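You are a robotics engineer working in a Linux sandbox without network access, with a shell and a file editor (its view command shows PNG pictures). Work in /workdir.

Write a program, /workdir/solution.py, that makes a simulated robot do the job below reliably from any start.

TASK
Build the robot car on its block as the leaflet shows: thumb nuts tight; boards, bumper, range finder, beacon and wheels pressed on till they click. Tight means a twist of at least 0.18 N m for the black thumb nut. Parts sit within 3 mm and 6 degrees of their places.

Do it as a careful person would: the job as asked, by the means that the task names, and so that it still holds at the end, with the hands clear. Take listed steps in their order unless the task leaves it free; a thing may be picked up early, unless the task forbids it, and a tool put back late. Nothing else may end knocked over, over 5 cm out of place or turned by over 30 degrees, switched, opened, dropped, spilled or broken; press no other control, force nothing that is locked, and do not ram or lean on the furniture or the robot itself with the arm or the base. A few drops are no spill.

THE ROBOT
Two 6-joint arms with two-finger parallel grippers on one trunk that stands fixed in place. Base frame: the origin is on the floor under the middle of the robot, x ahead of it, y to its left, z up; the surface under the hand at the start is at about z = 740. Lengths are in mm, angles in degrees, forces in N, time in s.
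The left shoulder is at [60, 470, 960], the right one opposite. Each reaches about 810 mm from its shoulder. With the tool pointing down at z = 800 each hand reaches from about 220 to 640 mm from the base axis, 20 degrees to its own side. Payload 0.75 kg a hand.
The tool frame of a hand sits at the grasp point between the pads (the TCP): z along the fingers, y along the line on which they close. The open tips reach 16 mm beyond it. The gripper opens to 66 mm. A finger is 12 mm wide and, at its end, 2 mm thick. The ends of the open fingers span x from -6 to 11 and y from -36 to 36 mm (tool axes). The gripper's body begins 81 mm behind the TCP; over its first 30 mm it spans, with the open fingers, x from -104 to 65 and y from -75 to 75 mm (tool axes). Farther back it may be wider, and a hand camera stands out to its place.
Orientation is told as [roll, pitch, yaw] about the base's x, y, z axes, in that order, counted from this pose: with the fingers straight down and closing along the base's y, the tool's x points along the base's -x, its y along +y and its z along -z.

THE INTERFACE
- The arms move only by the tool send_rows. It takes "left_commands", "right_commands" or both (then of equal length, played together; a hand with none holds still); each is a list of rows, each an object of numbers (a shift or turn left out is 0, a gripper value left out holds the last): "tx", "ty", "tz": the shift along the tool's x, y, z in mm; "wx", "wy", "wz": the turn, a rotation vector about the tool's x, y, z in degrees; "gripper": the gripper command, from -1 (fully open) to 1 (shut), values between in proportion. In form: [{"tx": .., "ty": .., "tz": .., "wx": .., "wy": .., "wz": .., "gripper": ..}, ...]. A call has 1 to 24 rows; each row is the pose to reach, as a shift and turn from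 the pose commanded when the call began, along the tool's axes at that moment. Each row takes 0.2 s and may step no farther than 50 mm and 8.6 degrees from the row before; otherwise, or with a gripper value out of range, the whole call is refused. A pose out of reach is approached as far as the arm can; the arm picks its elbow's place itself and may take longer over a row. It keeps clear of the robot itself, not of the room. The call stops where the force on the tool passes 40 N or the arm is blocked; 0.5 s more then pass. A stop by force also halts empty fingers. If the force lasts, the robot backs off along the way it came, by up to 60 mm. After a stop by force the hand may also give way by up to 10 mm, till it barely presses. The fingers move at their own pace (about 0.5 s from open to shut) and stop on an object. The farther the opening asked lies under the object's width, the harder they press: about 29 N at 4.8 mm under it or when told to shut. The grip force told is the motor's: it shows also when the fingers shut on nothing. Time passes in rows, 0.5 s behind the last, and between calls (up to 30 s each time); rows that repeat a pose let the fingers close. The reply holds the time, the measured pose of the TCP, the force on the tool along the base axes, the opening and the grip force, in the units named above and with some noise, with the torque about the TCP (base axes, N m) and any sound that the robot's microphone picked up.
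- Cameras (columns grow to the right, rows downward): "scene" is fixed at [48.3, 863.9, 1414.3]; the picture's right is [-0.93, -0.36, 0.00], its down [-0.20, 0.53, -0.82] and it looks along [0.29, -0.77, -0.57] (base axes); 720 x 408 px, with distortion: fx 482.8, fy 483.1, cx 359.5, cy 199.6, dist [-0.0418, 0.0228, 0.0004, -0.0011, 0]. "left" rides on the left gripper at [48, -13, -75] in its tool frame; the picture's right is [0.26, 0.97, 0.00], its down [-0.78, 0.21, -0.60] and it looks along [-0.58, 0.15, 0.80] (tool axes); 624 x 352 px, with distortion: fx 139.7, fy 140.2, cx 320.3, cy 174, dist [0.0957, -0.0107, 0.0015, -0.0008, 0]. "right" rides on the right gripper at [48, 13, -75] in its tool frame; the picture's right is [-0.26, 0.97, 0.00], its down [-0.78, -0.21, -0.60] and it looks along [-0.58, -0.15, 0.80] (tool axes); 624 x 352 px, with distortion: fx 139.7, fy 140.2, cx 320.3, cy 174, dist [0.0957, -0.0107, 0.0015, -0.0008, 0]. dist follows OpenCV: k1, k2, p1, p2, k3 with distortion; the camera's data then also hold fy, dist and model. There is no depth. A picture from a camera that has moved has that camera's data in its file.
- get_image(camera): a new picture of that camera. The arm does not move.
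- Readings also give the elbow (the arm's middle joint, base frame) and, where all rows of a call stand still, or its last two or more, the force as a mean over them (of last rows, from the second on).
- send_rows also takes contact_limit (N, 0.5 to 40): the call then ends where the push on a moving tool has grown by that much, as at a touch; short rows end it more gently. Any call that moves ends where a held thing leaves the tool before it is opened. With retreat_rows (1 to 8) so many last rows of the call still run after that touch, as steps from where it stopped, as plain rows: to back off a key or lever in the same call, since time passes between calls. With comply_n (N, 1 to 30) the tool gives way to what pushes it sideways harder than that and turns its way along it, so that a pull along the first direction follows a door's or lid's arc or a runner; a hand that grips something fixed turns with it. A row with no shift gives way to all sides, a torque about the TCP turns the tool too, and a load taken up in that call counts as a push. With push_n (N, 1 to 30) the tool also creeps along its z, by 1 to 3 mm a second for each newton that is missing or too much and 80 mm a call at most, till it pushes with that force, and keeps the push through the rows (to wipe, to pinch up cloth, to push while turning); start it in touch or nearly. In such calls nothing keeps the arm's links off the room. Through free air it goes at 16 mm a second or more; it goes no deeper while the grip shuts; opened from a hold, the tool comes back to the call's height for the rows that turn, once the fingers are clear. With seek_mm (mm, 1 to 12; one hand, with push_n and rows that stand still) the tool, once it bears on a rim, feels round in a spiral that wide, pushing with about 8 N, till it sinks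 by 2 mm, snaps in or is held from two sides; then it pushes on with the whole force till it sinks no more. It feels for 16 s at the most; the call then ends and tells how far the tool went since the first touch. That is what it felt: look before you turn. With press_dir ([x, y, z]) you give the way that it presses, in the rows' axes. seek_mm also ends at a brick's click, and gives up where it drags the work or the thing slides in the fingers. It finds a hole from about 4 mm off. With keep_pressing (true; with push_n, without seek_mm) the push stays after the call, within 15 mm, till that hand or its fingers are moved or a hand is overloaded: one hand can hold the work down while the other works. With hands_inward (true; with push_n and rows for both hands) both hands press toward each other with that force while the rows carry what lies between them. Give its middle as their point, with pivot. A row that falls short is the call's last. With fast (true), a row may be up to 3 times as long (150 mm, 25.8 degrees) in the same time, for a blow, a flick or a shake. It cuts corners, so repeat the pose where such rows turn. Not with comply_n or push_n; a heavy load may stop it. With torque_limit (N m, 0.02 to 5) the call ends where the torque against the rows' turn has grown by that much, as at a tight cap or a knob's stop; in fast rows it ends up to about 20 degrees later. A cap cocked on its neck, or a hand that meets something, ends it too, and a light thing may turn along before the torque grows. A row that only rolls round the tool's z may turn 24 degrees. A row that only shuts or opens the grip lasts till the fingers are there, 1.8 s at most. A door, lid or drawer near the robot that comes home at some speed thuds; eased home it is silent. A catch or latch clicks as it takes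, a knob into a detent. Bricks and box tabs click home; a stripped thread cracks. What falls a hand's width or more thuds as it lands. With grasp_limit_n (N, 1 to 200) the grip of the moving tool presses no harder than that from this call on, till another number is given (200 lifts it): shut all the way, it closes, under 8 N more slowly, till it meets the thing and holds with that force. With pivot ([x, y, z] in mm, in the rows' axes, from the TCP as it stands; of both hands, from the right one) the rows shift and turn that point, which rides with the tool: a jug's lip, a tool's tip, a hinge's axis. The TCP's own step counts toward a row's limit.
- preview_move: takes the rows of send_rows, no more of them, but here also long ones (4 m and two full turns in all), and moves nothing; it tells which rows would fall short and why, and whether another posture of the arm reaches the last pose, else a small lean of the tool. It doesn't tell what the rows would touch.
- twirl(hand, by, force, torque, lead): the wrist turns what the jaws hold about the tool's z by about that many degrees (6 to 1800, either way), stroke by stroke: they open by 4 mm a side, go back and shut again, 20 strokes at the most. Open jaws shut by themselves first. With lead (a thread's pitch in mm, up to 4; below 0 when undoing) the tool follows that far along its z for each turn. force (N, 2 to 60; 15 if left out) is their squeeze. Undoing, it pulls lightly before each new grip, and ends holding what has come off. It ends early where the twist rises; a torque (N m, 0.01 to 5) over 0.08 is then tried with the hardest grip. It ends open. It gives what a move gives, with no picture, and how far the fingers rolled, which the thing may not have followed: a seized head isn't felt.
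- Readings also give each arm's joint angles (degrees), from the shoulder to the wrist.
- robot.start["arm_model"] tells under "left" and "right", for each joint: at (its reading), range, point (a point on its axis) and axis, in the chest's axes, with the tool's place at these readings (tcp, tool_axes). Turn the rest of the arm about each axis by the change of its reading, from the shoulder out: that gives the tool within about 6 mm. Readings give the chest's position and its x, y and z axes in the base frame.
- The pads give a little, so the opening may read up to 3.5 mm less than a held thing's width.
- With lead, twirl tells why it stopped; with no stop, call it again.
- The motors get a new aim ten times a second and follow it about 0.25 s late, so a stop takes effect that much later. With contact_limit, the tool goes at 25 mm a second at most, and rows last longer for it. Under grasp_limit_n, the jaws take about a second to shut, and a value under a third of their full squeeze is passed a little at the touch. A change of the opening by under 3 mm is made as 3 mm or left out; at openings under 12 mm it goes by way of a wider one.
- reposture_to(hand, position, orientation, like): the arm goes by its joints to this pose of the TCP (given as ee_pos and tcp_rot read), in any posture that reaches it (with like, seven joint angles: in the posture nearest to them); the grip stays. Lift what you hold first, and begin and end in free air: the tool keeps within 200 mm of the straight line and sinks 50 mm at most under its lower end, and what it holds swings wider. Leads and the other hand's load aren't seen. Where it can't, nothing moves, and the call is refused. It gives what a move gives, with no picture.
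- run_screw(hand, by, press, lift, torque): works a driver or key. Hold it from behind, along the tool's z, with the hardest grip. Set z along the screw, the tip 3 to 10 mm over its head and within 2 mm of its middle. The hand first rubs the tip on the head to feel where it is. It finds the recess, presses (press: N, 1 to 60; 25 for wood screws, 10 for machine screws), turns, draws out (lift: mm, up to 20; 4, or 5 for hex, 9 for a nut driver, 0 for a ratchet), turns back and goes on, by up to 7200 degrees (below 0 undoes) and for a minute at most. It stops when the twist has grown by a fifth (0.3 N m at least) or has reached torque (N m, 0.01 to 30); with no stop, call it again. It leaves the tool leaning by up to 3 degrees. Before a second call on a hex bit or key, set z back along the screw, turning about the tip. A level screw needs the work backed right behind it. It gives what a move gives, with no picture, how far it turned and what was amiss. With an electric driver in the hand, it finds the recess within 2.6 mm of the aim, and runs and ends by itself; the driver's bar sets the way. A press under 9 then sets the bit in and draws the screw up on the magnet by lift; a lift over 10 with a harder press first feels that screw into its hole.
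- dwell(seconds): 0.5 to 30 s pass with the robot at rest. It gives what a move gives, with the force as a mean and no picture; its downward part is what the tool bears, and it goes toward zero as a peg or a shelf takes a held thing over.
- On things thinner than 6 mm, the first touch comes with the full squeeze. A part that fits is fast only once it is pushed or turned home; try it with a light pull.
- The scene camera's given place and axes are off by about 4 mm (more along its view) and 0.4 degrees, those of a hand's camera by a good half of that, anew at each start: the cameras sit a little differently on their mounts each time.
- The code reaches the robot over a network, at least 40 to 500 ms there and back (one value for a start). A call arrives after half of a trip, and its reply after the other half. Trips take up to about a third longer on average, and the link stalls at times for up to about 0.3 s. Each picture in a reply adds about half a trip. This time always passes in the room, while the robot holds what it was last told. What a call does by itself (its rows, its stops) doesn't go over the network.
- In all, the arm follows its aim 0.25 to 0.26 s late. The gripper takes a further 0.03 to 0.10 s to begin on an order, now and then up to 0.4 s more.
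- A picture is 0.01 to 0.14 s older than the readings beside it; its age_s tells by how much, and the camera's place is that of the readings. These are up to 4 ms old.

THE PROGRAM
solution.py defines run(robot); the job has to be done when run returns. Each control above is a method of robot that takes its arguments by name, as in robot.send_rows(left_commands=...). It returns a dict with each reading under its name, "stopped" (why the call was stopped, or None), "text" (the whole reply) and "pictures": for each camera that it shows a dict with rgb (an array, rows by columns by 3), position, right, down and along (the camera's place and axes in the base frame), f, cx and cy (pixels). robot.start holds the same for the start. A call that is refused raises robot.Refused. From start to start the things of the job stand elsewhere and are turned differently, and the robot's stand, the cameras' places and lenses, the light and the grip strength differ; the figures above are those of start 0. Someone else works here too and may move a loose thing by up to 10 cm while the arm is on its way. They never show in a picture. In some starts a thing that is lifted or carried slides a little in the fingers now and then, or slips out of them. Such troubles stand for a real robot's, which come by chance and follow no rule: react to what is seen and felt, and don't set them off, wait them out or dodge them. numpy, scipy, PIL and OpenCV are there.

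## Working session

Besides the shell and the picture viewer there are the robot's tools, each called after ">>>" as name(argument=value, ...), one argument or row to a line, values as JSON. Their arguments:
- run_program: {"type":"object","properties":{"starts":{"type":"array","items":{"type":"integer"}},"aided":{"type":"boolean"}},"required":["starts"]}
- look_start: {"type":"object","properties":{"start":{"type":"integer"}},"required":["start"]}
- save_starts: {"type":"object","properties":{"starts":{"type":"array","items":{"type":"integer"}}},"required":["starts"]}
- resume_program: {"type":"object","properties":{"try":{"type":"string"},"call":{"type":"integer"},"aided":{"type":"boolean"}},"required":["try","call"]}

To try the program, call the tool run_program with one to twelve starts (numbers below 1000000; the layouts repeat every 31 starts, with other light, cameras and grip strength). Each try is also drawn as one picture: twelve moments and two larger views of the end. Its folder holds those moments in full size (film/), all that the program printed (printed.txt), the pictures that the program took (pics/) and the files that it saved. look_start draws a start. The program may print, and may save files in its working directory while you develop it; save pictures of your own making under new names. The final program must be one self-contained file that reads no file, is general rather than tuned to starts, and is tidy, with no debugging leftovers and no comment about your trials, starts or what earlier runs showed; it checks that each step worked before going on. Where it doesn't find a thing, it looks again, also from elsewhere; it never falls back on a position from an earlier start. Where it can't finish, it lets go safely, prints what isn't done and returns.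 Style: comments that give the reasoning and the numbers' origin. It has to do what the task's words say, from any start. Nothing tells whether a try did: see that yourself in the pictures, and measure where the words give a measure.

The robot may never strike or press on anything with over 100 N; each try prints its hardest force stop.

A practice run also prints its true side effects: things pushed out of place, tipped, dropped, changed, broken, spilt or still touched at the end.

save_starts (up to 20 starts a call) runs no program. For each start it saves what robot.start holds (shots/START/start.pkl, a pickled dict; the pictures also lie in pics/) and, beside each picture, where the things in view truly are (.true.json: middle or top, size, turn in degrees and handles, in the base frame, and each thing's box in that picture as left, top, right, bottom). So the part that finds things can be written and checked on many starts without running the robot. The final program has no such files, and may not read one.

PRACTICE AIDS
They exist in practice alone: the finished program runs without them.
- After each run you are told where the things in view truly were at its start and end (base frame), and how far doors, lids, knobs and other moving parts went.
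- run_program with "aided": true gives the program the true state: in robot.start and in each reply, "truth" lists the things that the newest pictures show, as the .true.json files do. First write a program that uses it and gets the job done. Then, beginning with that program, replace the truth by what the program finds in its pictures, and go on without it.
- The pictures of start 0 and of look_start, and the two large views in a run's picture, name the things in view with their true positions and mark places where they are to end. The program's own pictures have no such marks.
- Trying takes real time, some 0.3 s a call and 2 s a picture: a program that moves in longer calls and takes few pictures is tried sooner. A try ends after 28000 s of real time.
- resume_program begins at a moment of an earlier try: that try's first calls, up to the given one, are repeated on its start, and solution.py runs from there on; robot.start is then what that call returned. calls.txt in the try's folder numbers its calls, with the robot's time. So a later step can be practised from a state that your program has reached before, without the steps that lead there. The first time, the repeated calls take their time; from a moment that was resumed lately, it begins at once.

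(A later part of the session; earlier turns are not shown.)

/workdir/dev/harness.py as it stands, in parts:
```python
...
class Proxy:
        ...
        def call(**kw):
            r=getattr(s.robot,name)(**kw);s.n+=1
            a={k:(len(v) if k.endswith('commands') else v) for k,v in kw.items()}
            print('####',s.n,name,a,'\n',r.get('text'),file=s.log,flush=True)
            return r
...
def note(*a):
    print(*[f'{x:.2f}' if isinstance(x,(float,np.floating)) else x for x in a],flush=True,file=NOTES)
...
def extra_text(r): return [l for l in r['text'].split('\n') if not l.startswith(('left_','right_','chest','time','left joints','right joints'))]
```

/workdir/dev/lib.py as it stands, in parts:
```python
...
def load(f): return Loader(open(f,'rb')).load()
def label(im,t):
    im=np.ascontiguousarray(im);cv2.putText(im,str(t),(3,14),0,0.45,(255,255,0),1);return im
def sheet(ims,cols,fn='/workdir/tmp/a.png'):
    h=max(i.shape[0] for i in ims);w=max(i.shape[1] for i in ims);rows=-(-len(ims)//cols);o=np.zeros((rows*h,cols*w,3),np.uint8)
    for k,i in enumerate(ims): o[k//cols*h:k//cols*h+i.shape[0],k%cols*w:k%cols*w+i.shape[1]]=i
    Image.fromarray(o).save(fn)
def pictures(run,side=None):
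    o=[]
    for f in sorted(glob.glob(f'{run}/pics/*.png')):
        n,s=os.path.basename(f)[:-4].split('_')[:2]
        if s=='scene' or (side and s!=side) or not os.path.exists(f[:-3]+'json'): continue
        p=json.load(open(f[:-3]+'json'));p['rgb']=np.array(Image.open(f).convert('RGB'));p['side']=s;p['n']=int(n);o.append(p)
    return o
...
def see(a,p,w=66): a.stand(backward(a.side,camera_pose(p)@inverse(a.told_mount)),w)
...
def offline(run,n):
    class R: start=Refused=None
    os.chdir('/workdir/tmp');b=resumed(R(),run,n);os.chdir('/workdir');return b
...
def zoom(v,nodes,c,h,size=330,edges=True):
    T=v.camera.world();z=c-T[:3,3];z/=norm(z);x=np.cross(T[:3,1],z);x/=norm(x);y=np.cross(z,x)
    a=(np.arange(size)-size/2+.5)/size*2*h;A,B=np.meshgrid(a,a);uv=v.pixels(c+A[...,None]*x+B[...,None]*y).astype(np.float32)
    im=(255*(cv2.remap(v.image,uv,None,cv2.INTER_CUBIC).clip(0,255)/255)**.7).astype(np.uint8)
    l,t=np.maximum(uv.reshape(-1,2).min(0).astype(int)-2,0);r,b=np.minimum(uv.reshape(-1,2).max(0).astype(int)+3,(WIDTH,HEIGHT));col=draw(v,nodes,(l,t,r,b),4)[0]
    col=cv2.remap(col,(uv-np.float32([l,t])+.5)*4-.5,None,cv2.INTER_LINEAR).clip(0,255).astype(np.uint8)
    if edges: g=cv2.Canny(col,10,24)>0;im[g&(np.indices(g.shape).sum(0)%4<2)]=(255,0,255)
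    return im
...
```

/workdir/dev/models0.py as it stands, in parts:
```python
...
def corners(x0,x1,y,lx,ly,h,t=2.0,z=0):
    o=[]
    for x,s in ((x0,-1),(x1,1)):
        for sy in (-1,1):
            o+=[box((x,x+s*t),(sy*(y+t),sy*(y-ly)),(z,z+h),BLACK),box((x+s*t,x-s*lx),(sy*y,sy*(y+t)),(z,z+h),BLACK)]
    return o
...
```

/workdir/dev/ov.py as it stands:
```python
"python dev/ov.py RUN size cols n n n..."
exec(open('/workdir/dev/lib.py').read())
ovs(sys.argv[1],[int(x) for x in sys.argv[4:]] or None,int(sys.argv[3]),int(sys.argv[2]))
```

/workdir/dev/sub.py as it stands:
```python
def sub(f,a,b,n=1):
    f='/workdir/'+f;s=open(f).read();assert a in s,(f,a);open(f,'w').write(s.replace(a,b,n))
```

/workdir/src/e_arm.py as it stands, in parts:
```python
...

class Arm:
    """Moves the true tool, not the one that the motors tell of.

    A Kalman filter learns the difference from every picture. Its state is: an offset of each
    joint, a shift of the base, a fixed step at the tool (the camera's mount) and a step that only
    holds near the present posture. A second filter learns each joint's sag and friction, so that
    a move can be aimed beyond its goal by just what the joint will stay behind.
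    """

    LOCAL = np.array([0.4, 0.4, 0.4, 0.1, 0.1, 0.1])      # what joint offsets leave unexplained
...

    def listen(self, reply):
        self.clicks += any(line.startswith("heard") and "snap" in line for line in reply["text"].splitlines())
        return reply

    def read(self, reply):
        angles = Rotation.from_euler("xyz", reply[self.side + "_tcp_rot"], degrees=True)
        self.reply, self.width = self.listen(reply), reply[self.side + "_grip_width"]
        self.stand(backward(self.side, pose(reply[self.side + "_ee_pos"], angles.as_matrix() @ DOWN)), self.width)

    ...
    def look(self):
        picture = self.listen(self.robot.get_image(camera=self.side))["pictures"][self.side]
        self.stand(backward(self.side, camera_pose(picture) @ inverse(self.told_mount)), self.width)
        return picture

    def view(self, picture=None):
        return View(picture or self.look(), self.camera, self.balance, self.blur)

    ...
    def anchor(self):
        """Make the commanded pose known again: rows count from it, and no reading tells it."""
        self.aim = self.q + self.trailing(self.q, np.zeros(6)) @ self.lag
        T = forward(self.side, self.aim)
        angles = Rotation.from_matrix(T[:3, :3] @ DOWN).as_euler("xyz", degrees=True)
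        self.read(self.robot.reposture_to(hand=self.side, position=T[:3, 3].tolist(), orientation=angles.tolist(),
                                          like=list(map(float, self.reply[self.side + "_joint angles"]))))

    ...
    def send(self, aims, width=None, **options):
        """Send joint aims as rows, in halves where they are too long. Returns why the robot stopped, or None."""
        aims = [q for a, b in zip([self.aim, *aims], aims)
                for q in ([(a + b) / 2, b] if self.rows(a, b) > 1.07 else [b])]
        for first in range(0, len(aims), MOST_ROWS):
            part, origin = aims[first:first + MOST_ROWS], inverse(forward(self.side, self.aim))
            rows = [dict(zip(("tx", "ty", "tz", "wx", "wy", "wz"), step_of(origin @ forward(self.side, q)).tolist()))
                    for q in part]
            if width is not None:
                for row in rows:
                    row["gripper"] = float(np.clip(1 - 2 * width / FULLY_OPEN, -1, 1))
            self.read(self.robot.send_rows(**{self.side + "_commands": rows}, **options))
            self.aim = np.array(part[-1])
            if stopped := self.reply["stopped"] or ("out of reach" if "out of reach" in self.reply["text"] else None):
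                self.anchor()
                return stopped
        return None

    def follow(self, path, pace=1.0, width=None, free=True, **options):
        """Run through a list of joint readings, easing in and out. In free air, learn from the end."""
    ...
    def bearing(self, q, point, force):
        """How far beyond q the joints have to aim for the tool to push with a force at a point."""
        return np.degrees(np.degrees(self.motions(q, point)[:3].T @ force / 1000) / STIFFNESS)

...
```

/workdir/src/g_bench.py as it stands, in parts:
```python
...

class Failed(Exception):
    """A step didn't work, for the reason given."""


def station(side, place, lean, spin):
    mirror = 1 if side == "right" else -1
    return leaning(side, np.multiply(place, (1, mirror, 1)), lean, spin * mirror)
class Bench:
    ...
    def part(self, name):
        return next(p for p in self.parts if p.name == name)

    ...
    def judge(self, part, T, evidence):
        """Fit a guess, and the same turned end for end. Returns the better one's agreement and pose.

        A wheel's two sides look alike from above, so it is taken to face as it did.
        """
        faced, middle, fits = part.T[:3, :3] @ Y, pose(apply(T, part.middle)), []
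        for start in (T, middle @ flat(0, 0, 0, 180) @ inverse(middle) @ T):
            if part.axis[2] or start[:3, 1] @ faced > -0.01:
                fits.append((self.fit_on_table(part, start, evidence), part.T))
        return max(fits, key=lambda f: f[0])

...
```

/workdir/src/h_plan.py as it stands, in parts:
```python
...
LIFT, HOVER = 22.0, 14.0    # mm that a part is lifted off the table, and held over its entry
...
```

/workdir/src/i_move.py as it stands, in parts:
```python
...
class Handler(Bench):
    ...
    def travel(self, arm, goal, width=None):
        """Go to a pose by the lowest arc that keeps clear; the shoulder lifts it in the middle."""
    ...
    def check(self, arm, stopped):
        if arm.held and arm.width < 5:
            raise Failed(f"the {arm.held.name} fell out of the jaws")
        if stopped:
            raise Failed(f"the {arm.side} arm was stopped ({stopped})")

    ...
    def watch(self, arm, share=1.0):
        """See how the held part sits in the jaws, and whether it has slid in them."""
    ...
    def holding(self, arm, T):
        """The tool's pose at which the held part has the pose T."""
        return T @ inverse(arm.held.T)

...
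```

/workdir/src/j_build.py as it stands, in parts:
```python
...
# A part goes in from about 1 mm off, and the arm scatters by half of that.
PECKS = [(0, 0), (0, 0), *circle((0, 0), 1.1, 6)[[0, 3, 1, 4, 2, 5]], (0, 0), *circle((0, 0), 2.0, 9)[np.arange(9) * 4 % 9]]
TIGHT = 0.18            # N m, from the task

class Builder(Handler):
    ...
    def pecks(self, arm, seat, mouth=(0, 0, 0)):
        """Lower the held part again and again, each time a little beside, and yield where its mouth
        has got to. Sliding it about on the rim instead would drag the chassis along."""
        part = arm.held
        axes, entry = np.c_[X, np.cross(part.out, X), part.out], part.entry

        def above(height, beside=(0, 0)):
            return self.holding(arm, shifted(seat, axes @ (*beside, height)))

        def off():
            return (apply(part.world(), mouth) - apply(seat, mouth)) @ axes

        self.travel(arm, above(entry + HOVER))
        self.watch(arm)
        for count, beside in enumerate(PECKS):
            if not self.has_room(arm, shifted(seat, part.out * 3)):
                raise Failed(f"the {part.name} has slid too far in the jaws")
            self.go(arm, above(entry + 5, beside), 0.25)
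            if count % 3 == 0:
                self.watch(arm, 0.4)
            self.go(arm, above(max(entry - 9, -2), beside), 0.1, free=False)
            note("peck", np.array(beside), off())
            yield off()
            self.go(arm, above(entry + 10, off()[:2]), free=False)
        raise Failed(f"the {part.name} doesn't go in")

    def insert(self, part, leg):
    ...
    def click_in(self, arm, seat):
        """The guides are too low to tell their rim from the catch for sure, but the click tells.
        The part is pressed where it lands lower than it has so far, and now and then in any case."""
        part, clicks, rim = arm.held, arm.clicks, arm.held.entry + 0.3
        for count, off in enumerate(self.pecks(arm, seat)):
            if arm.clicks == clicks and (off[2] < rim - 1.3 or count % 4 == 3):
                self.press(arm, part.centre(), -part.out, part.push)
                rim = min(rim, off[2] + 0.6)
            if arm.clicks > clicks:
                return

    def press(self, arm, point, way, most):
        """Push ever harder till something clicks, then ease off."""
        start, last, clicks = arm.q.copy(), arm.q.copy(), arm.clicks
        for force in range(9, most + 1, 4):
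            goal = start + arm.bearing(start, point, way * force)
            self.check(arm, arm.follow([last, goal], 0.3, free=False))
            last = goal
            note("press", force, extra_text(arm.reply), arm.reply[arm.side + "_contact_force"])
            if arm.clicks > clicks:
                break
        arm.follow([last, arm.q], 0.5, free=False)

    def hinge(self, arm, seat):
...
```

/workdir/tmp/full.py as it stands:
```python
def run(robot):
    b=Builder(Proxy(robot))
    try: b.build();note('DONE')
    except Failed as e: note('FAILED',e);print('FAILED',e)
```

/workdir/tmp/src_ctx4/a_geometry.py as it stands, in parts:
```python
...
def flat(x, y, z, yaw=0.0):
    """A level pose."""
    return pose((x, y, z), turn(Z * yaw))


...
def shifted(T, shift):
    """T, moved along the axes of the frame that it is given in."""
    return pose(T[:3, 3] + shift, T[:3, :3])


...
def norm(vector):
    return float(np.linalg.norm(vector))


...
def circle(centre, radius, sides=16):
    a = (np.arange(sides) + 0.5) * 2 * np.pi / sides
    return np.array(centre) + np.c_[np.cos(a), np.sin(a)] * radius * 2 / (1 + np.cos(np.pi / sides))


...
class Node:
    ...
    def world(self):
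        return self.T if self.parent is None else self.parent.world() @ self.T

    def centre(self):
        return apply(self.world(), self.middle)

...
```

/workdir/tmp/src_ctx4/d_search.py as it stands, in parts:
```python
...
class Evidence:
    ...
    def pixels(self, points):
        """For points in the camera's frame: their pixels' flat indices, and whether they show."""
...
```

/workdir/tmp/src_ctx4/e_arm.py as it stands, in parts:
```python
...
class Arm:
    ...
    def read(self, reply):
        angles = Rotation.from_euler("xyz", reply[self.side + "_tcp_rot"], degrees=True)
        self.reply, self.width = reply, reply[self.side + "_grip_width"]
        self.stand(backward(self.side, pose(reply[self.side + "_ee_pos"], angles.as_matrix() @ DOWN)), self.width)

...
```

```bash
cd /workdir && awk '/checkpoint .* right motor/{f=1} /checkpoint .* motor clamp/{f=0} f' runs/045_start4/notes.txt | cut -c1-150 | head -90; grep -n -B12 -A3 "out of reach" runs/045_start4/notes.txt | cut -c1-170
```

```text
== checkpoint 100 right motor
leg cell pack left 10.62 False lean [12, 12] [ 0.  0. 17.]
there? cell pack 0.65 else 0.56 0.21 3.27 10.67
  #103 see 0.59/227 chass 0.34 tool [-0.0 0.2 0.1 0.0 0.0 -0.0] part [-0.1 0.2 0.0 -0.0 0.0 0.1]
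  #105 see 0.63/297 block 0.38 tool [0.0 -0.1 -0.2 -0.0 0.0 -0.0] part [0.1 0.1 -0.1 -0.0 -0.0 -0.1]
gripping cell pack [-0.24  0.69 -0.35]
width 57.20 57.80
  #110 see 0.54/331 block 0.45 tool [0.0 -0.0 0.0 0.0 0.0 -0.0] part [0.9 0.4 0.1 -0.0 0.5 0.1]
  #113 see 0.46/336 block 0.15 tool [0.0 0.1 0.5 0.0 -0.0 -0.1] part [0.5 0.1 -0.1 -0.0 -0.2 0.3]
  #117 see 0.59/218 block 0.19 tool [0.0 0.2 0.1 0.0 -0.0 -0.0] part [1.9 0.3 -0.0 -0.0 -0.0 -0.4]
leg cell pack right 4.85 True lean [24, 24] [ 0.  0. 17.]
there? cell pack 0.02 else 0.48 0.59 94.49 2.76
TROUBLE the cell pack isn't where it was
glance left 0.66 [ 0.02 -0.32  0.2  -0.04  0.   -0.07]
glance left 0.61 [-0.32  0.12  0.08 -0.   -0.03  0.01]
glance left 0.44 [ 0.31 -0.06  0.02  0.02  0.06 -0.02]
seek cell pack 0 0.47 0.14 [214.  29. 755.]
seek cell pack 0 0.37 0.11 [210.  13. 755.]
seek cell pack 0 0.34 0.08 [212.  43. 755.]
seek cell pack 1 0.50 0.07 [211.  30. 755.]
seek cell pack 1 0.33 0.31 [200.  23. 755.]
seek cell pack 1 0.37 0.08 [206.  43. 755.]
seek cell pack 2 0.48 0.09 [201.  23. 769.]
seek cell pack 2 0.43 0.05 [199.  47. 769.]
seek cell pack 2 0.34 0.07 [194.  12. 769.]
seek cell pack 3 0.53 0.54 [216.  26. 755.]
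seek cell pack 3 0.36 0.07 [209.  39. 755.]
seek cell pack 3 0.41 0.17 [211.  11. 755.]
TROUBLE no grip on the cell pack has room
glance left 0.71 [-0.18 -0.13  0.03  0.   -0.04 -0.03]
glance left 0.37 [-0.01 -0.07  0.02  0.02 -0.   -0.01]
glance left 0.00 [0. 0. 0. 0. 0. 0.]
seek cell pack 0 0.57 0.65 [216.  26. 755.]
seek cell pack 0 0.36 0.17 [199.  22. 755.]
seek cell pack 0 0.38 0.09 [211.  42. 755.]
seek cell pack 1 0.54 0.55 [217.  26. 755.]
seek cell pack 1 0.40 0.30 [200.  23. 755.]
seek cell pack 1 0.32 0.09 [191.  53. 755.]
seek cell pack 2 0.47 0.09 [190.  13. 769.]
seek cell pack 2 0.46 0.11 [189.  36. 769.]
seek cell pack 2 0.43 0.04 [177.  51. 769.]
seek cell pack 3 0.58 0.66 [216.  26. 755.]
seek cell pack 3 0.33 0.05 [200.  29. 755.]
seek cell pack 3 0.34 0.05 [205.  40. 755.]
leg cell pack right 7.14 True lean [24, 24] [ 0.  0. 17.]
there? cell pack 0.58 else 0.56 0.58 0.03 0.04
  #142 see 0.57/242 block 0.46 tool [-0.6 0.0 -0.4 -0.0 0.0 -0.0] part [0.7 -0.1 -0.1 0.0 0.0 0.1]
  #144 see 0.46/325 block 0.66 tool [0.0 0.0 0.0 0.0 0.1 -0.0] part [-0.3 -0.3 -0.1 0.0 -0.0 0.6]
gripping cell pack [-0.88 -0.24  0.22]
width 57.20 57.80
  #151 see 0.38/355 block 0.62 tool [0.1 -0.0 -0.1 0.0 -0.0 0.0] part [-0.7 -0.0 -0.1 0.2 -0.3 0.5]
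  #154 see 0.31/349 chass 0.40 tool [-0.2 -0.4 -0.2 -0.0 -0.0 0.0] part [-0.3 -0.1 -0.3 0.3 -1.1 0.9]
  #156 see 0.28/342 chass 0.39 tool [-0.1 -0.2 -0.1 -0.0 -0.0 -0.0] part [-0.1 -0.0 -0.0 0.0 -0.1 0.1]
peck [0 0] [1.3  0.92 7.26]
peck [0 0] [0.67 0.95 6.98]
peck [1.02 0.59] [1.13 0.84 6.84]
  #166 see 0.30/345 chass 0.38 tool [0.7 0.2 0.2 0.0 0.0 -0.2] part [-0.0 0.0 -0.1 0.0 -0.2 0.1]
peck [-1.02 -0.59] [1.84 0.64 6.75]
peck [0.   1.18] [2.72 5.68 9.1 ]
peck [-0.   -1.18] [2.13 0.52 6.82]
  #176 see 0.29/346 chass 0.38 tool [0.1 -0.1 0.2 0.0 -0.0 -0.1] part [0.0 -0.0 -0.0 0.0 -0.0 0.1]
peck [-1.02  0.59] [1.36 0.31 6.96]
peck [ 1.02 -0.59] [3.33 0.76 7.77]
peck [0 0] [2.37 0.88 7.36]
  #186 see 0.30/347 chass 0.38 tool [0.4 0.4 -0.1 -0.0 -0.0 -0.0] part [0.1 0.0 -0.1 0.0 -0.0 0.1]
peck [1.94 0.71] [5.82 5.66 9.1 ]
peck [-2.06  0.  ] [0.2  3.16 9.59]
peck [ 1.94 -0.71] [4.   1.07 8.05]
  #196 see 0.29/338 chass 0.40 tool [0.0 0.4 -0.1 -0.0 -0.0 -0.0] part [-0.2 -0.0 0.0 -0.0 -0.3 -0.0]
peck [-1.58  1.33] [0.31 4.06 9.81]
peck [ 1.03 -1.79] [ 2.8  -1.8   9.06]
peck [-0.36  2.03] [1.29 4.91 8.77]
  #206 see 0.29/340 chass 0.39 tool [0.9 -0.6 0.2 0.0 0.1 -0.0] part [0.0 -0.0 -0.1 0.0 -0.2 0.0]
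peck [-0.36 -2.03] [ 1.95 -0.98  8.85]
peck [1.03 1.79] [3.14 4.47 9.  ]
peck [-1.58 -1.33] [-0.27  0.06  9.75]
TROUBLE the cell pack doesn't go in
  #218 see 0.40/358 block 0.64 tool [-0.2 -0.1 -0.2 0.0 -0.0 -0.0] part [0.3 0.1 -0.0 0.0 1.0 0.1]
  #222 see 0.56/241 block 0.49 tool [-0.3 0.2 -0.0 -0.0 0.0 -0.0] part [2.5 0.5 -0.0 0.0 0.0 -1.7]
glance left 0.71 [-0.23  0.07 -0.1   0.02 -0.03 -0.08]
glance left 0.38 [ 0.07  0.07 -0.04 -0.02  0.01 -0.03]
glance left 0.00 [0. 0. 0. 0. 0. 0.]
seek cell pack 0 0.58 0.68 [219.  27. 755.]
seek cell pack 0 0.39 0.13 [200.  23. 755.]
seek cell pack 0 0.36 0.07 [207.  39. 755.]
seek cell pack 1 0.54 0.57 [220.  28. 755.]
seek cell pack 1 0.43 0.30 [202.  25. 755.]
seek cell pack 1 0.36 0.06 [201.  43. 755.]
seek cell pack 2 0.47 0.09 [191.  29. 769.]
seek cell pack 2 0.43 0.04 [180.  46. 769.]
546-  #907 see 0.51/144 contr 0.59 tool [0.0 0.0 0.0 -0.0 -0.0 0.0] part [-0.0 -0.5 0.0 0.0 -0.0 -0.3]
547-== checkpoint 907 range finder
548-leg left wheel left 8.41 True lean [18, 42] [ 0.   0.  29.5]
549-there? left wheel 0.84 else 0.63 0.84 0.09 0.03
550-  #910 see 0.79/99 bread 0.53 tool [-0.7 0.4 -0.3 0.2 -0.1 0.2] part [1.0 0.2 0.0 -0.0 -0.0 -0.2]
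551-  #912 see 0.65/124 bread 0.41 tool [-0.4 -0.0 -0.1 0.0 0.0 0.0] part [-0.0 -0.0 0.0 -0.1 0.0 -0.5]
552-gripping left wheel [-0.59 -0.6   0.02]
553-width 25.50 25.40
554-  #916 see 0.54/133 bread 0.48 tool [-0.5 -0.1 -0.3 0.0 0.0 0.1] part [1.4 0.1 0.6 -0.6 -1.5 -0.2]
555-travel left -0.01 [484.  66. 840.] [567.  50. 834.]
556-  #918 see 0.58/128 contr 0.33 tool [0.0 0.7 -0.3 0.1 -0.1 0.0] part [0.2 -0.0 0.1 -0.4 -0.2 0.1]
557-  #920 see 0.58/127 contr 0.32 tool [-0.2 -0.4 -0.3 -0.0 -0.0 -0.0] part [0.0 -0.0 0.0 -0.1 -0.0 0.0]
558:TROUBLE the left arm was stopped (out of reach)
559-  #923 see 0.61/133 bread 0.47 tool [-0.6 -0.2 -0.3 0.0 0.0 0.1] part [-0.1 -0.0 0.0 -0.3 -0.1 -0.1]
560-  #927 see 0.68/107 bread 0.54 tool [-0.1 0.1 -0.2 0.1 -0.0 0.1] part [2.5 0.9 0.1 -0.1 -0.0 -0.4]
561-glance left 0.24 [-0.44 -0.04 -0.05  0.01 -0.06 -0.08]
```

```bash
cd /workdir && awk '/checkpoint .* right motor/{f=1} /checkpoint .* motor clamp/{f=0} f' runs/045_start4/notes.txt | cut -c1-150 | tail -n +94 | head -40; python dev/ov.py 045_start4 330 3 142 151 156 166 206 218
```

```text
seek cell pack 3 0.31 0.03 [196.  37. 755.]
leg cell pack right 7.06 True lean [18, 18] [ 0.  0. 17.]
there? cell pack 0.58 else 0.60 0.58 0.07 0.19
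  #233 see 0.57/236 block 0.47 tool [0.0 0.1 0.0 0.0 0.0 -0.0] part [0.1 -0.1 -0.1 -0.0 -0.0 0.1]
  #235 see 0.51/318 block 0.52 tool [0.0 0.1 0.0 0.0 0.0 -0.0] part [0.3 0.2 -0.0 -0.0 -0.0 -0.3]
gripping cell pack [ 0.37  0.91 -0.25]
width 57.20 57.80
  #242 see 0.48/348 block 0.51 tool [-0.0 0.0 -0.0 0.0 0.0 -0.0] part [0.3 -0.1 0.2 0.0 -0.8 -0.4]
  #245 see 0.38/334 chass 0.34 tool [0.8 -0.4 -0.0 0.0 -0.0 -0.1] part [-0.8 0.0 -0.2 -0.2 -0.5 0.1]
  #247 see 0.36/334 chass 0.30 tool [0.1 -0.0 0.1 -0.0 -0.0 -0.0] part [0.0 0.0 0.0 -0.0 -0.0 -0.0]
peck [0 0] [ 0.67 -0.6   0.94]
lowered 0.84
  #252 see 0.49/223 chass 0.38 tool [0.1 -0.2 -0.0 0.0 -0.0 -0.0] part [-0.9 0.1 -0.4 -0.9 -0.5 0.7]
placed cell pack 0.49 [0.51 1.33]
  #252 see 0.48/225 chass 0.38 tool [0.0 -0.0 -0.0 -0.0 -0.0 -0.0] part [0.0 0.0 0.0 -0.0 -0.0 0.6]
== checkpoint 252 cell pack
leg motor clamp left 13.29 False lean [6, 6] [0. 0. 7.]
there? motor clamp 0.38 else 0.63 0.40 0.10 0.20
  #256 see 0.37/222 block 0.31 tool [0.0 -0.1 -0.0 -0.0 0.0 0.0] part [-0.1 -0.1 -0.0 0.0 0.0 -0.1]
  #258 see 0.29/278 block 0.29 tool [-0.0 0.1 -0.1 -0.0 -0.0 -0.0] part [0.1 0.0 -0.1 0.0 0.0 -0.0]
gripping motor clamp [-0.24 -0.57  0.84]
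width 21.10 22.40
  #262 see 0.34/295 block 0.42 tool [0.1 -0.0 -0.0 -0.0 -0.0 0.0] part [-0.0 -0.1 -0.0 0.1 -0.0 0.7]
  #264 see 0.26/310 left  0.29 tool [0.4 -0.1 -0.1 -0.0 -0.0 -0.1] part [0.2 0.1 0.0 0.4 0.0 -0.6]
  #268 see 0.36/226 block 0.71 tool [-0.0 0.0 0.1 0.0 0.0 -0.0] part [-0.0 0.4 -0.0 -0.0 0.0 -0.2]
leg motor clamp right 9.60 True lean [48, 48] [ 0. 12.  7.]
there? motor clamp 0.36 else 0.49 0.36 0.03 0.01
  #271 see 0.38/136 block 0.45 tool [-0.3 0.7 0.5 0.0 -0.0 0.0] part [0.6 -0.5 -0.0 0.0 -0.0 -0.1]
  #273 see 0.30/138 block 0.43 tool [0.1 0.1 0.2 -0.0 0.0 -0.0] part [-0.4 -0.1 -0.1 -0.0 -0.0 -0.4]
gripping motor clamp [-0.2  -0.7  -0.41]
width 21.10 22.40
  #279 see 0.37/155 block 0.37 tool [-0.1 0.3 0.1 0.0 -0.0 -0.0] part [-0.0 -0.5 -0.1 0.7 -0.1 -0.1]
  #281 see 0.35/167 cell  0.59 tool [-0.2 -0.3 0.7 -0.1 -0.0 -0.1] part [0.1 -0.1 -0.2 0.3 0.0 -0.1]
  #283 see 0.33/169 cell  0.58 tool [-0.2 -0.2 0.3 -0.1 -0.0 -0.0] part [-0.0 -0.0 0.0 0.0 -0.0 0.0]
peck [0 0] [-0.58 -0.49 28.  ]
lowered 0.77
  #288 see 0.42/128 chass 0.38 tool [0.0 -0.3 -0.1 -0.0 0.1 0.1] part [0.2 -0.4 -1.1 0.1 0.7 1.0]
placed motor clamp 0.42 [0.63 0.87]
  #288 see 0.43/128 chass 0.38 tool [-0.0 -0.0 0.0 -0.0 0.1 0.0] part [0.6 0.2 -0.1 -0.0 0.0 0.8]
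```

View /workdir/tmp/a.png

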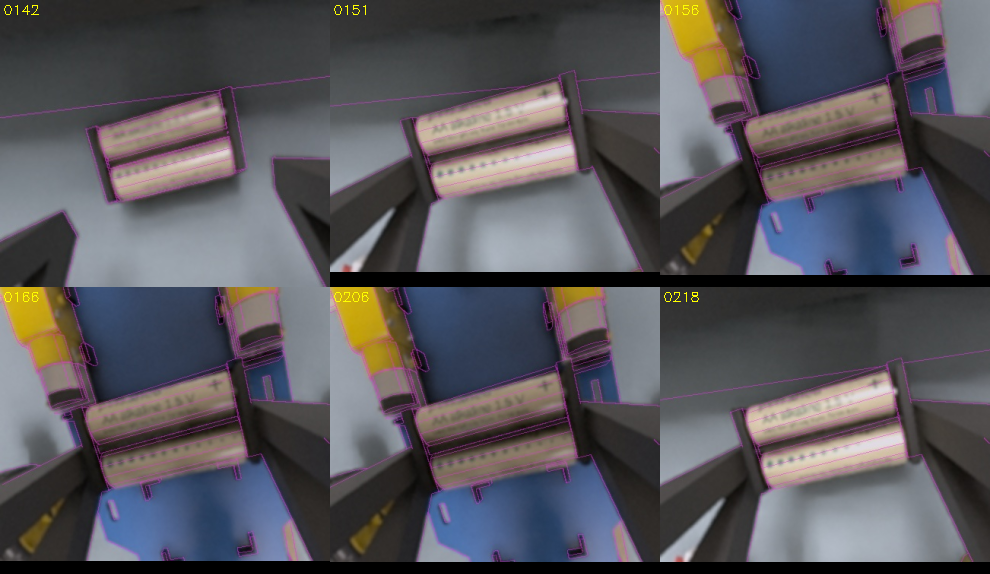

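```bash
cd /workdir && ls shots; ls shots/6 shots/6/pics; python - <<'E'
import json,glob
for f in sorted(glob.glob('shots/6/pics/*.true.json')):
    d=json.load(open(f)); t=d['things'] if isinstance(d,dict) else d
    print(f,len(t),[k for k in d] if isinstance(d,dict) else '')
    if 'scene' in f:
        for x in t: print({k:v for k,v in x.items() if k not in('box',)})
E
ls tmp/*.py | tr '\n' ' '; ls runs | tr '\n' ' '
```

```text
0
1
10
11
12
13
14
15
2
3
4
5
6
7
8
9
shots/6:
pics
start.pkl

shots/6/pics:
000_left.json
000_left.png
000_left.true.json
000_right.json
000_right.png
000_right.true.json
000_scene.json
000_scene.png
000_scene.true.json
shots/6/pics/000_left.true.json 16 ['time_s', 'things']
shots/6/pics/000_right.true.json 16 ['time_s', 'things']
shots/6/pics/000_scene.true.json 16 ['time_s', 'things']
{'name': 'drive motor', 'centre': [662.0, 201.0, 751.0], 'size': [22.0, 65.0, 36.0], 'yaw': -172.0, 'tilt': 90, 'foot_top_z': [740.0, 762.0]}
{'name': 'drive motor', 'centre': [607.0, -59.0, 751.0], 'size': [22.0, 65.0, 36.0], 'yaw': -3.0, 'tilt': 90, 'foot_top_z': [740.0, 762.0]}
{'name': 'motor clamp', 'centre': [504.0, 213.0, 749.0], 'size': [102.0, 22.0, 18.0], 'yaw': -55.0, 'tilt': 0, 'foot_top_z': [740.0, 758.0]}
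{'name': 'cell pack', 'centre': [517.0, 330.0, 755.0], 'size': [58.0, 31.0, 30.0], 'yaw': 46.0, 'tilt': 0, 'foot_top_z': [740.0, 770.0]}
{'name': 'short spacer', 'centre': [515.0, -46.0, 746.0], 'size': [15.0, 15.0, 13.0], 'yaw': -110.0, 'tilt': 0, 'foot_top_z': [740.0, 753.0]}
{'name': 'long spacer', 'centre': [378.0, 178.0, 760.0], 'size': [15.0, 15.0, 40.0], 'yaw': 81.0, 'tilt': 0, 'foot_top_z': [740.0, 780.0]}
{'name': 'car deck', 'centre': [512.0, -326.0, 771.0], 'size': [86.0, 229.0, 22.0], 'yaw': -90.0, 'tilt': 0, 'foot_top_z': [760.0, 782.0]}
{'name': 'purple battery', 'centre': [571.0, 187.0, 763.0], 'size': [26.0, 17.0, 46.0], 'yaw': -92.0, 'tilt': 0, 'foot_top_z': [740.0, 786.0]}
{'name': 'kit wheel', 'centre': [615.0, 270.0, 773.0], 'size': [65.0, 65.0, 26.0], 'yaw': 101.0, 'tilt': 90, 'foot_top_z': [740.0, 805.0]}
{'name': 'kit wheel', 'centre': [703.0, -163.0, 773.0], 'size': [65.0, 65.0, 26.0], 'yaw': 93.0, 'tilt': 90, 'foot_top_z': [740.0, 805.0]}
{'name': 'driver board', 'centre': [570.0, 402.0, 755.0], 'size': [43.0, 43.0, 30.0], 'yaw': 93.0, 'tilt': 0, 'foot_top_z': [740.0, 770.0]}
{'name': 'bumper', 'centre': [653.0, 139.0, 750.0], 'size': [100.0, 18.0, 20.0], 'yaw': 6.0, 'tilt': 0, 'foot_top_z': [740.0, 760.0]}
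{'name': 'black thumb nut', 'centre': [416.0, -60.0, 747.0], 'size': [25.0, 25.0, 15.0], 'yaw': 28.0, 'tilt': 0, 'foot_top_z': [740.0, 755.0]}
{'name': 'black thumb nut', 'centre': [427.0, 258.0, 747.0], 'size': [25.0, 25.0, 15.0], 'yaw': -111.0, 'tilt': 0, 'foot_top_z': [740.0, 755.0]}
{'name': 'kit breadboard', 'centre': [353.0, 82.0, 745.0], 'size': [76.0, 44.0, 10.0], 'yaw': -45.0, 'tilt': 0, 'foot_top_z': [740.0, 749.0]}
{'name': 'controller board', 'centre': [509.0, -150.0, 750.0], 'size': [78.0, 60.0, 20.0], 'yaw': -152.0, 'tilt': 0, 'foot_top_z': [740.0, 760.0]}
tmp/b_models_guess.py tmp/full.py tmp/geo.py tmp/o1.py tmp/plan_leaf.py tmp/t.py tmp/t1.py tmp/t2.py tmp/t3.py tmp/t4.py tmp/t5.py tmp/t6.py tmp/t7.py tmp/t8.py tmp/x1.py tmp/x10.py tmp/x2.py tmp/x3.py tmp/x4.py tmp/x5.py tmp/x6.py tmp/x7.py tmp/x8.py tmp/x9.py 002_start1 003_start1 004_start1 005_start1 006_start10 007_start10 007_start3 008_start0 009_start0 010_start0 011_start0 012_start1 012_start15 012_start2 012_start3 012_start4 012_start5 012_start6 013_start0 014_start0 015_start0 016_start0 017_start0 018_start0 019_start0 020_start0 021_start0 022_start1 022_start2 022_start3 023_start0 024_start0 025_start0 026_start0 027_start0 028_start0 029_start0 030_start0 031_start0 032_start0 033_start0 034_start0 035_start0 036_start0 037_start0 038_start0 039_start0 040_start0 041_start0 042_start0 043_start0 044_start1 044_start3 044_start4 044_start5 045_start1 045_start3 045_start4 045_start5 
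```

```bash
cd /workdir && for r in 045_start1 045_start3 045_start4 045_start5; do echo == $r; awk '/checkpoint .* breadboard/{f=1;next} /checkpoint .* battery/{f=0} f' runs/$r/notes.txt | grep -vE "^glance|^seek|there" | sed 's/ tool \[[^]]*\]//' | cut -c1-110 | awk '/^peck/{sub(/.*\] \[/,"");printf "(%s ", $0;next}{print}' | head -24; done
```

```text
== 045_start1
leg battery left 10.74 False lean [0, 0] [ 0.  0. 32.]
  #660 see 0.60/98 block 0.51 part [0.1 0.1 -0.0 -0.0 -0.0 0.1]
  #662 see 0.61/132 block 0.55 part [0.3 0.0 -0.1 -0.0 -0.0 -0.6]
gripping battery [ 0.85 -1.07  0.34]
width 24.90 26
  #669 see 0.48/153 block 0.48 part [0.6 -0.1 -0.0 -0.0 -0.2 -0.0]
  #671 see 0.33/151 block 0.32 part [0.1 0.0 -0.1 0.1 0.2 0.0]
  #675 see 0.53/101 contr 0.38 part [-0.8 0.7 -0.0 0.0 0.0 0.1]
leg battery right 7.18 True lean [48, 48] [ 0.  0. 32.]
  #678 see 0.69/112 bumpe 0.48 part [-0.6 -0.8 -0.1 -0.0 0.0 -0.5]
  #680 see 0.66/135 bumpe 0.57 part [-0.3 -0.0 -0.1 -0.0 0.0 0.2]
gripping battery [ 0.49  0.26 -0.15]
width 24.90 26
  #685 see 0.58/162 bumpe 0.55 part [0.3 0.1 -0.3 -0.2 0.2 0.1]
  #689 see 0.41/144 contr 0.52 part [-0.3 0.0 -0.4 -0.1 1.5 0.1]
  #691 see 0.44/146 contr 0.51 part [-0.1 0.0 -0.1 -0.0 0.0 0.0]
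( 0.13  0.87 14.52] (-0.93  0.38  7.26] lowered -1.37
  #699 see 0.51/88 bread 0.49 part [1.0 0.4 0.4 -0.5 1.1 0.1]
placed battery 0.51 [1.03 1.14]
  #699 see 0.47/93 bread 0.48 part [0.1 0.2 -0.0 -0.0 -0.0 0.2]
== 045_start3
leg battery left 10.58 False lean [0, 0] [ 0.  0. 32.]
  #641 see 0.58/96 block 0.00 part [-0.0 -0.0 -0.0 0.0 -0.0 0.5]
  #643 see 0.53/121 block 0.00 part [-0.0 -0.3 -0.0 0.0 -0.0 0.5]
gripping battery [-1.13  0.04  0.02]
width 16.00 17
  #650 see 0.50/150 block 0.00 part [0.2 0.1 -0.3 0.1 0.0 0.0]
  #652 see 0.51/145 deck 0.52 part [0.0 -0.1 -0.2 -0.3 -0.0 0.0]
  #656 see 0.56/100 deck 0.64 part [0.3 0.3 -0.0 0.0 -0.0 -0.7]
leg battery right 7.04 True lean [48, 48] [ 0.  0. 32.]
  #659 see 0.67/110 bumpe 0.54 part [0.2 0.3 -0.1 -0.0 0.0 0.3]
  #661 see 0.62/142 bumpe 0.60 part [-0.2 -0.1 -0.2 -0.0 -0.0 0.2]
gripping battery [-0.93  0.38 -0.34]
width 24.90 26
  #665 see 0.57/154 bumpe 0.56 part [0.2 -0.4 -0.5 -0.0 -0.1 0.0]
  #669 see 0.57/136 contr 0.51 part [-0.4 -0.2 -0.6 0.1 1.6 -0.0]
  #671 see 0.52/146 contr 0.51 part [-0.0 0.0 -0.1 -0.0 0.0 -0.0]
( 1.79  2.62 18.76] ( 1.9  -0.61 18.09] ( 3.24  2.5  18.91]   #681 see 0.56/150 contr 0.52 part [-0.0 0.0 -0.0 0.0 0.1 -0.0]
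(-0.34  0.08 17.49] ( 2.55  0.47 18.03] ( 1.4  -1.05 17.92]   #691 see 0.55/139 contr 0.53 part [0.0 -0.0 -0.0 0.0 -0.0 -0.0]
(-0.5   2.3  18.88] ( 3.26  0.71 18.29] (-0.64  0.23 17.92]   #701 see 0.48/146 contr 0.51 part [0.0 0.0 -0.0 -0.0 0.0 -0.0]
( 4.62  3.41 18.61] (-0.74  0.34 17.56] ( 4.64  0.62 17.91]   #711 see 0.54/139 contr 0.51 part [0.0 -0.0 -0.0 -0.0 0.0 0.0]
( 1.28  0.4  17.97] ( 1.99 -0.69 17.97] ( 2.23  2.48 18.51]   #721 see 0.51/150 contr 0.50 part [-0.0 0.0 -0.0 0.0 0.1 -0.0]
( 1.45 -1.21 17.99] ( 2.3   5.55 18.58] (-2.38 -0.2  10.69] lowered 1.08
  #732 see 0.60/85 bread 0.50 part [1.2 0.3 0.0 -0.5 1.3 0.3]
placed battery 0.60 [1.36 1.24]
== 045_start4
leg battery left 10.54 False lean [6, 6] [ 0.  0. 32.]
  #765 see 0.43/101 cell  0.25 part [0.1 0.2 -0.0 0.0 -0.0 0.0]
  #767 see 0.41/123 block 0.46 part [0.0 -0.2 -0.0 0.0 0.0 0.1]
gripping battery [ 0.15 -0.13 -0.  ]
width 24.90 26
  #775 see 0.35/151 block 0.45 part [0.5 0.3 0.0 -0.1 0.0 0.0]
  #777 see 0.33/148 deck 0.55 part [0.0 0.2 -0.1 -0.0 -0.1 0.0]
  #781 see 0.39/96 deck 0.59 part [0.1 -0.2 -0.0 0.0 0.0 0.4]
leg battery right 7.22 True lean [48, 48] [ 0.  0. 32.]
  #784 see 0.65/95 block 0.00 part [-0.1 -0.0 -0.1 0.1 -0.0 1.0]
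  #786 see 0.55/116 block 0.00 part [-0.6 0.5 -0.1 0.0 -0.0 -0.7]
gripping battery [-0.34  0.95 -0.07]
width 25.10 26
  #792 see 0.59/125 block 0.00 part [-1.7 0.3 0.9 0.4 3.3 -0.0]
  #794 see 0.47/115 deck 0.52 part [-0.2 0.1 -0.4 0.3 0.9 -0.0]
  #796 see 0.36/122 deck 0.44 part [0.0 0.1 -0.1 0.0 0.0 0.0]
( 0.73  1.   16.1 ] ( 2.29  0.88 15.52] ( 2.35  0.95 15.56]   #806 see 0.41/124 deck 0.37 part [0.3 0.0 -0.2 0.0 -0.4 0.0]
(-0.08  0.64 15.42] ( 1.34  0.95 15.32] ( 0.46  0.27 15.45]   #816 see 0.43/123 deck 0.33 part [0.1 0.1 -0.0 0.1 -0.3 0.0]
( 1.03  1.05 15.47] ( 1.37  0.32 15.47] ( 1.27 -0.05 15.39]   #826 see 0.41/121 deck 0.25 part [0.0 0.0 -0.0 0.0 -0.2 0.0]
( 2.78 -0.13  9.04] lowered 1.97
  #831 see 0.43/62 contr 0.49 part [0.1 0.2 -2.4 0.2 -0.3 0.2]
placed battery 0.43 [2.53 0.98]
  #831 see 0.36/75 contr 0.49 part [0.1 -0.3 -0.0 0.0 -0.0 0.0]
== 045_start5
leg battery left 6.68 True lean [48, 48] [ 0.  0. 32.]
  #704 see 0.71/104 block 0.00 part [0.1 0.0 -0.1 -0.0 0.0 0.2]
  #706 see 0.67/134 block 0.00 part [-0.3 -0.2 -0.1 -0.0 0.0 0.2]
gripping battery [-0.69  0.21  0.76]
width 24.80 26
  #711 see 0.59/153 block 0.00 part [-0.4 -0.0 -0.8 -0.0 0.3 -0.1]
  #713 see 0.44/152 contr 0.34 part [-0.4 -0.1 -0.4 0.0 1.2 -0.1]
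  #715 see 0.45/148 contr 0.34 part [-0.0 -0.0 -0.0 0.0 0.0 0.0]
(-1.74 -0.51  6.46] lowered -1.44
  #720 see 0.53/94 bread 0.49 part [1.9 0.3 0.8 -0.3 2.3 -0.3]
placed battery 0.53 [0.7  2.23]
  #720 see 0.55/94 bread 0.48 part [0.3 0.2 -0.0 -0.0 0.0 -0.1]
```

```bash
cd /workdir && awk '/checkpoint .* range finder/{f=1;next} f' runs/045_start4/notes.txt | grep -vE "^glance|^seek|there" | sed 's/ tool \[[^]]*\]//' | cut -c1-130 | tail -36; ls runs/045_start4 runs/045_start4/film | grep -vE "^(ov|st|cp)[0-9]" | tr '\n' ' '
```

```text
travel left -0.01 [484.  66. 840.] [567.  50. 834.]
  #918 see 0.58/128 contr 0.33 part [0.2 -0.0 0.1 -0.4 -0.2 0.1]
  #920 see 0.58/127 contr 0.32 part [0.0 -0.0 0.0 -0.1 -0.0 0.0]
TROUBLE the left arm was stopped (out of reach)
  #923 see 0.61/133 bread 0.47 part [-0.1 -0.0 0.0 -0.3 -0.1 -0.1]
  #927 see 0.68/107 bread 0.54 part [2.5 0.9 0.1 -0.1 -0.0 -0.4]
leg left wheel left 8.42 True lean [18, 42] [ 0.   0.  29.5]
  #936 see 0.76/100 bread 0.56 part [0.9 -0.1 0.0 -0.0 -0.0 -0.2]
  #938 see 0.75/116 bread 0.42 part [0.0 -0.3 0.1 -0.1 0.0 -0.2]
gripping left wheel [ 0.3   0.37 -0.34]
width 25.50 25.40
  #948 see 0.57/127 bread 0.48 part [-0.6 0.3 0.4 -0.4 0.9 -0.5]
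  #950 see 0.58/121 contr 0.33 part [0.1 -0.0 0.2 -0.3 -0.1 0.1]
  #952 see 0.60/123 contr 0.29 part [-0.0 0.0 0.0 -0.0 0.1 0.0]
peck [0 0] [0.55 0.13 1.2 ]
press 9 ['heard: snap'] [0.6, 14.2, 1.2]
  #958 see 0.63/90 contr 0.35 part [0.6 -0.1 -1.0 1.2 -0.3 -0.3]
placed left wheel 0.63 [1.35 0.87]
  #958 see 0.60/86 contr 0.35 part [0.4 -1.0 -0.1 0.3 -0.0 0.7]
== checkpoint 958 left wheel
leg right wheel right 5.35 True lean [30, 30] [ 0.  0. 27.]
  #961 see 0.83/91 block 0.00 part [0.1 -0.0 -0.2 0.0 -0.0 0.1]
  #963 see 0.70/111 block 0.00 part [0.3 0.1 -0.2 0.0 0.0 0.1]
gripping right wheel [ 0.03 -0.07  0.75]
width 25.50 25.40
  #968 see 0.66/111 block 0.00 part [-0.2 -0.2 0.7 0.4 0.1 -0.0]
travel right -3.97 [ 668. -233.  827.] [ 565. -131.  829.]
  #970 see 0.64/116 contr 0.34 part [-0.0 0.0 0.3 0.2 0.1 -0.1]
  #972 see 0.64/118 contr 0.36 part [0.0 -0.0 0.0 -0.0 0.0 -0.0]
peck [0 0] [1.63 0.18 2.32]
press 9 ['heard: snap'] [5.3, -11.7, -2.8]
  #978 see 0.72/96 contr 0.42 part [-0.4 -1.5 -1.2 -1.7 -0.1 0.9]
placed right wheel 0.72 [1.6  0.47]
  #978 see 0.71/89 contr 0.42 part [0.9 -0.2 -0.6 -0.0 0.0 0.0]
== checkpoint 978 right wheel
DONE
runs/045_start4: calls.txt film film.png log.txt moves.pkl notes.txt pics printed.txt solution.py  runs/045_start4/film: 00_0s.png 01_61s.png 02_146s.png 03_204s.png 04_323s.png 05_500s.png 06_765s.png 07_1004s.png 08_1239s.png 09_1457s.png 10_1793s.png 11_2136s.png 
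```

```bash
cd /workdir && ls runs/006_start10 | grep -i wheel | tr '\n' ' '; ls runs/005_start1 | grep -i wheel | tr '\n' ' '; cat > tmp/t.py <<'E'
exec(open('/workdir/dev/lib.py').read())
b=offline('045_start4',978)
ps=pictures('/workdir/runs/045_start4')
S=pickle.load(open(glob.glob('/workdir/runs/045_start4/cp*.pkl')[0],'rb'))
cps=sorted(int(f.split('cp')[-1][:-4]) for f in glob.glob('/workdir/runs/045_start4/cp*.pkl'))
b=offline('045_start4',cps[0]);ims=[]
for name in('left wheel','right wheel'):
    w=b.part(name);c=w.centre();ax=w.T[:3,1];print(name,c,ax)
    for sg in (1,-1):
        best=[]
        for p in ps:
            if p['n']>cps[0]: break
            a=[x for x in b.arms if x.side==p['side']][0];see(a,p);v=a.view(p);d=v.camera.world()[:3,3]-c
            px=v.pixels(c)
            if 30<px[0]<610 and 30<px[1]<300 and v.camera.world()[:3,2]@-d>0: best.append((sg*d@ax/norm(d)**3,p['n'],zoom(v,[],c,45,240,False)))
        best.sort(key=lambda r:-r[0]);ims+=[label(r[2],f'{name} {"+y" if sg>0 else "-y"} {r[1]}') for r in best[:2]]
sheet(ims,4)
E
python tmp/t.py
```

```text
kitwheel8_0.pkl kitwheel8_1.pkl kitwheel8_2.pkl kitwheel8_3.pkl kitwheel8_4.pkl kitwheel8_5.pkl kitwheel9_0.pkl kitwheel9_1.pkl kitwheel9_2.pkl kitwheel9_3.pkl kitwheel9_4.pkl kitwheel9_5.pkl kitwheel8_0.pkl kitwheel8_1.pkl kitwheel8_2.pkl kitwheel8_3.pkl kitwheel9_0.pkl kitwheel9_1.pkl kitwheel9_2.pkl kitwheel9_3.pkl left wheel [481.24  65.71 772.46] [ 0.  1. -0.]
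right wheel [ 686.42 -232.66  772.39] [ 0.01  1.   -0.  ]
```

View /workdir/tmp/a.png

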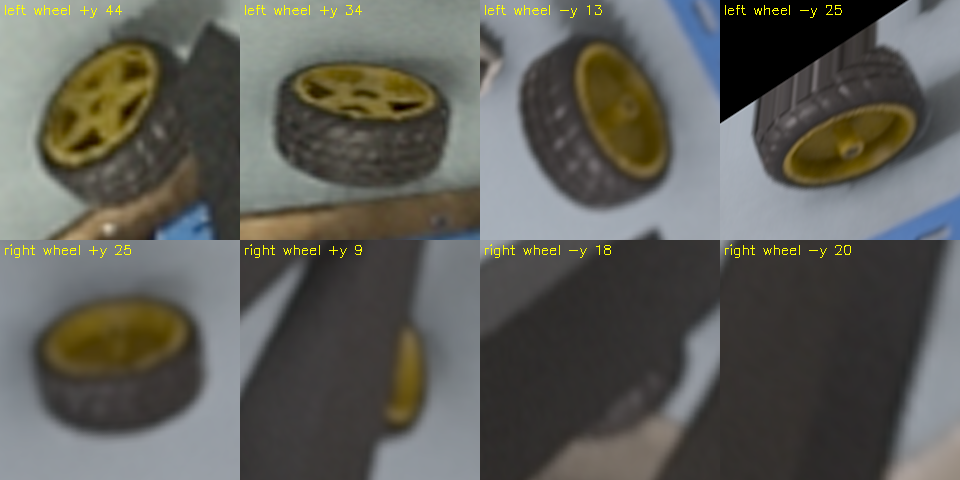

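```bash
cd /workdir && cp -r src tmp/src_ctx5 && cat > tmp/e1.py <<'E'
import sys;sys.path.insert(0,'dev')
from sub import sub
sub('src/e_arm.py','''class Arm:
    """Moves''','''class Failed(Exception):
    """A step didn't work, for the reason given."""


class Arm:
    """Moves''')
sub('src/g_bench.py','''class Failed(Exception):
    """A step didn't work, for the reason given."""


''','')
sub('src/e_arm.py','''    def listen(self, reply):
        self.clicks +=''','''    def call(self, control, **arguments):
        try:
            reply = getattr(self.robot, control)(**arguments)
        except self.robot.Refused as refusal:
            raise Failed(f"{control} was refused ({refusal})") from refusal
        self.clicks +=''')
sub('src/e_arm.py','self.reply, self.width = self.listen(reply), reply','self.reply, self.width = reply, reply')
sub('src/e_arm.py','self.listen(self.robot.get_image(camera=self.side))','self.call("get_image", camera=self.side)')
sub('src/e_arm.py','''self.read(self.robot.reposture_to(hand=self.side, position=T[:3, 3].tolist(), orientation=angles.tolist(),
                                          like=''','''self.read(self.call("reposture_to", hand=self.side, position=T[:3, 3].tolist(), orientation=angles.tolist(),
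                            like=''')
sub('src/e_arm.py','self.robot.send_rows(**{','self.call("send_rows", **{')
sub('src/g_bench.py','if part.axis[2] or start[:3, 1] @ faced > -0.01:','if part.axis[2] or start[:3, 1] @ faced > -0.01 or abs(start[2, 1]) > 0.7:')
sub('src/j_build.py','''        start, last, clicks = arm.q.copy(), arm.q.copy(), arm.clicks
        for force in range(9, most + 1, 4):
            goal = start + arm.bearing(start, point, way * force)
            self.check(arm, arm.follow([last, goal], 0.3, free=False))
            last = goal
            note("press", force, extra_text(arm.reply), arm.reply[arm.side + "_contact_force"])
            if arm.clicks > clicks:
                break
        arm.follow([last, arm.q], 0.5, free=False)
''','''        start, goal, clicks = arm.q.copy(), arm.q.copy(), arm.clicks
        for force in range(9, most + 1, 4):
            last, goal = goal, start + arm.bearing(start, point, way * force)
            stopped = arm.follow([last, goal], 0.3, free=False)
            note("press", force, arm.clicks - clicks, stopped and stopped[:60], arm.reply[arm.side + "_contact_force"])
            if stopped:                       # the robot has eased off by itself
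                return
            if arm.clicks > clicks:
                break
        arm.follow([goal, arm.q], 0.5, free=False)
''')
sub('src/j_build.py','''PECKS = [(0, 0), (0, 0), *circle((0, 0), 1.1, 6)[[0, 3, 1, 4, 2, 5]], (0, 0), *circle((0, 0), 2.0, 9)[np.arange(9) * 4 % 9]]
''','''# The third number turns it, by so many mm at its ends.
PECKS = [(0, 0, 0), (0, 0, 0), *[(*p, 0) for p in circle((0, 0), 1.1, 6)[[0, 3, 1, 4, 2, 5]]], (0, 0, 1), (0, 0, -1),
         *[(*p, k % 3 - 1) for k, p in enumerate(circle((0, 0), 2.1, 11)[np.arange(11) * 4 % 11])]]
''')
sub('src/j_build.py','''        def above(height, beside=(0, 0)):
            return self.holding(arm, shifted(seat, axes @ (*beside, height)))
''','''        def above(height, x=0.0, y=0.0, twist=0.0):
            yaw = np.degrees(twist / np.abs(part.corners[:, :2]).max()) * bool(part.period)
            return self.holding(arm, shifted(seat @ flat(0, 0, 0, yaw), axes @ (x, y, height)))
''')
sub('src/j_build.py','''        self.travel(arm, above(entry + HOVER))
        self.watch(arm)
''','''        self.travel(arm, above(entry + HOVER))
        self.watch(arm, 0.4)
''')
sub('src/j_build.py','above(entry + 5, beside)','above(entry + 5, *beside)')
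sub('src/j_build.py','above(max(entry - 9, -2), beside)','above(max(entry - 9, -2), *beside)')
sub('src/j_build.py','above(entry + 10, off()[:2])','above(entry + 10, *off()[:2], beside[2])')
sub('src/j_build.py','''                rim = min(rim, off[2] + 0.6)
            if arm.clicks > clicks:
                return
''','''                rim = min(rim, off[2] + 0.6)
            if arm.clicks > clicks:
                return
''')
E
python tmp/e1.py && python dev/build.py tmp/full.py
```

```text
2101 lines
```

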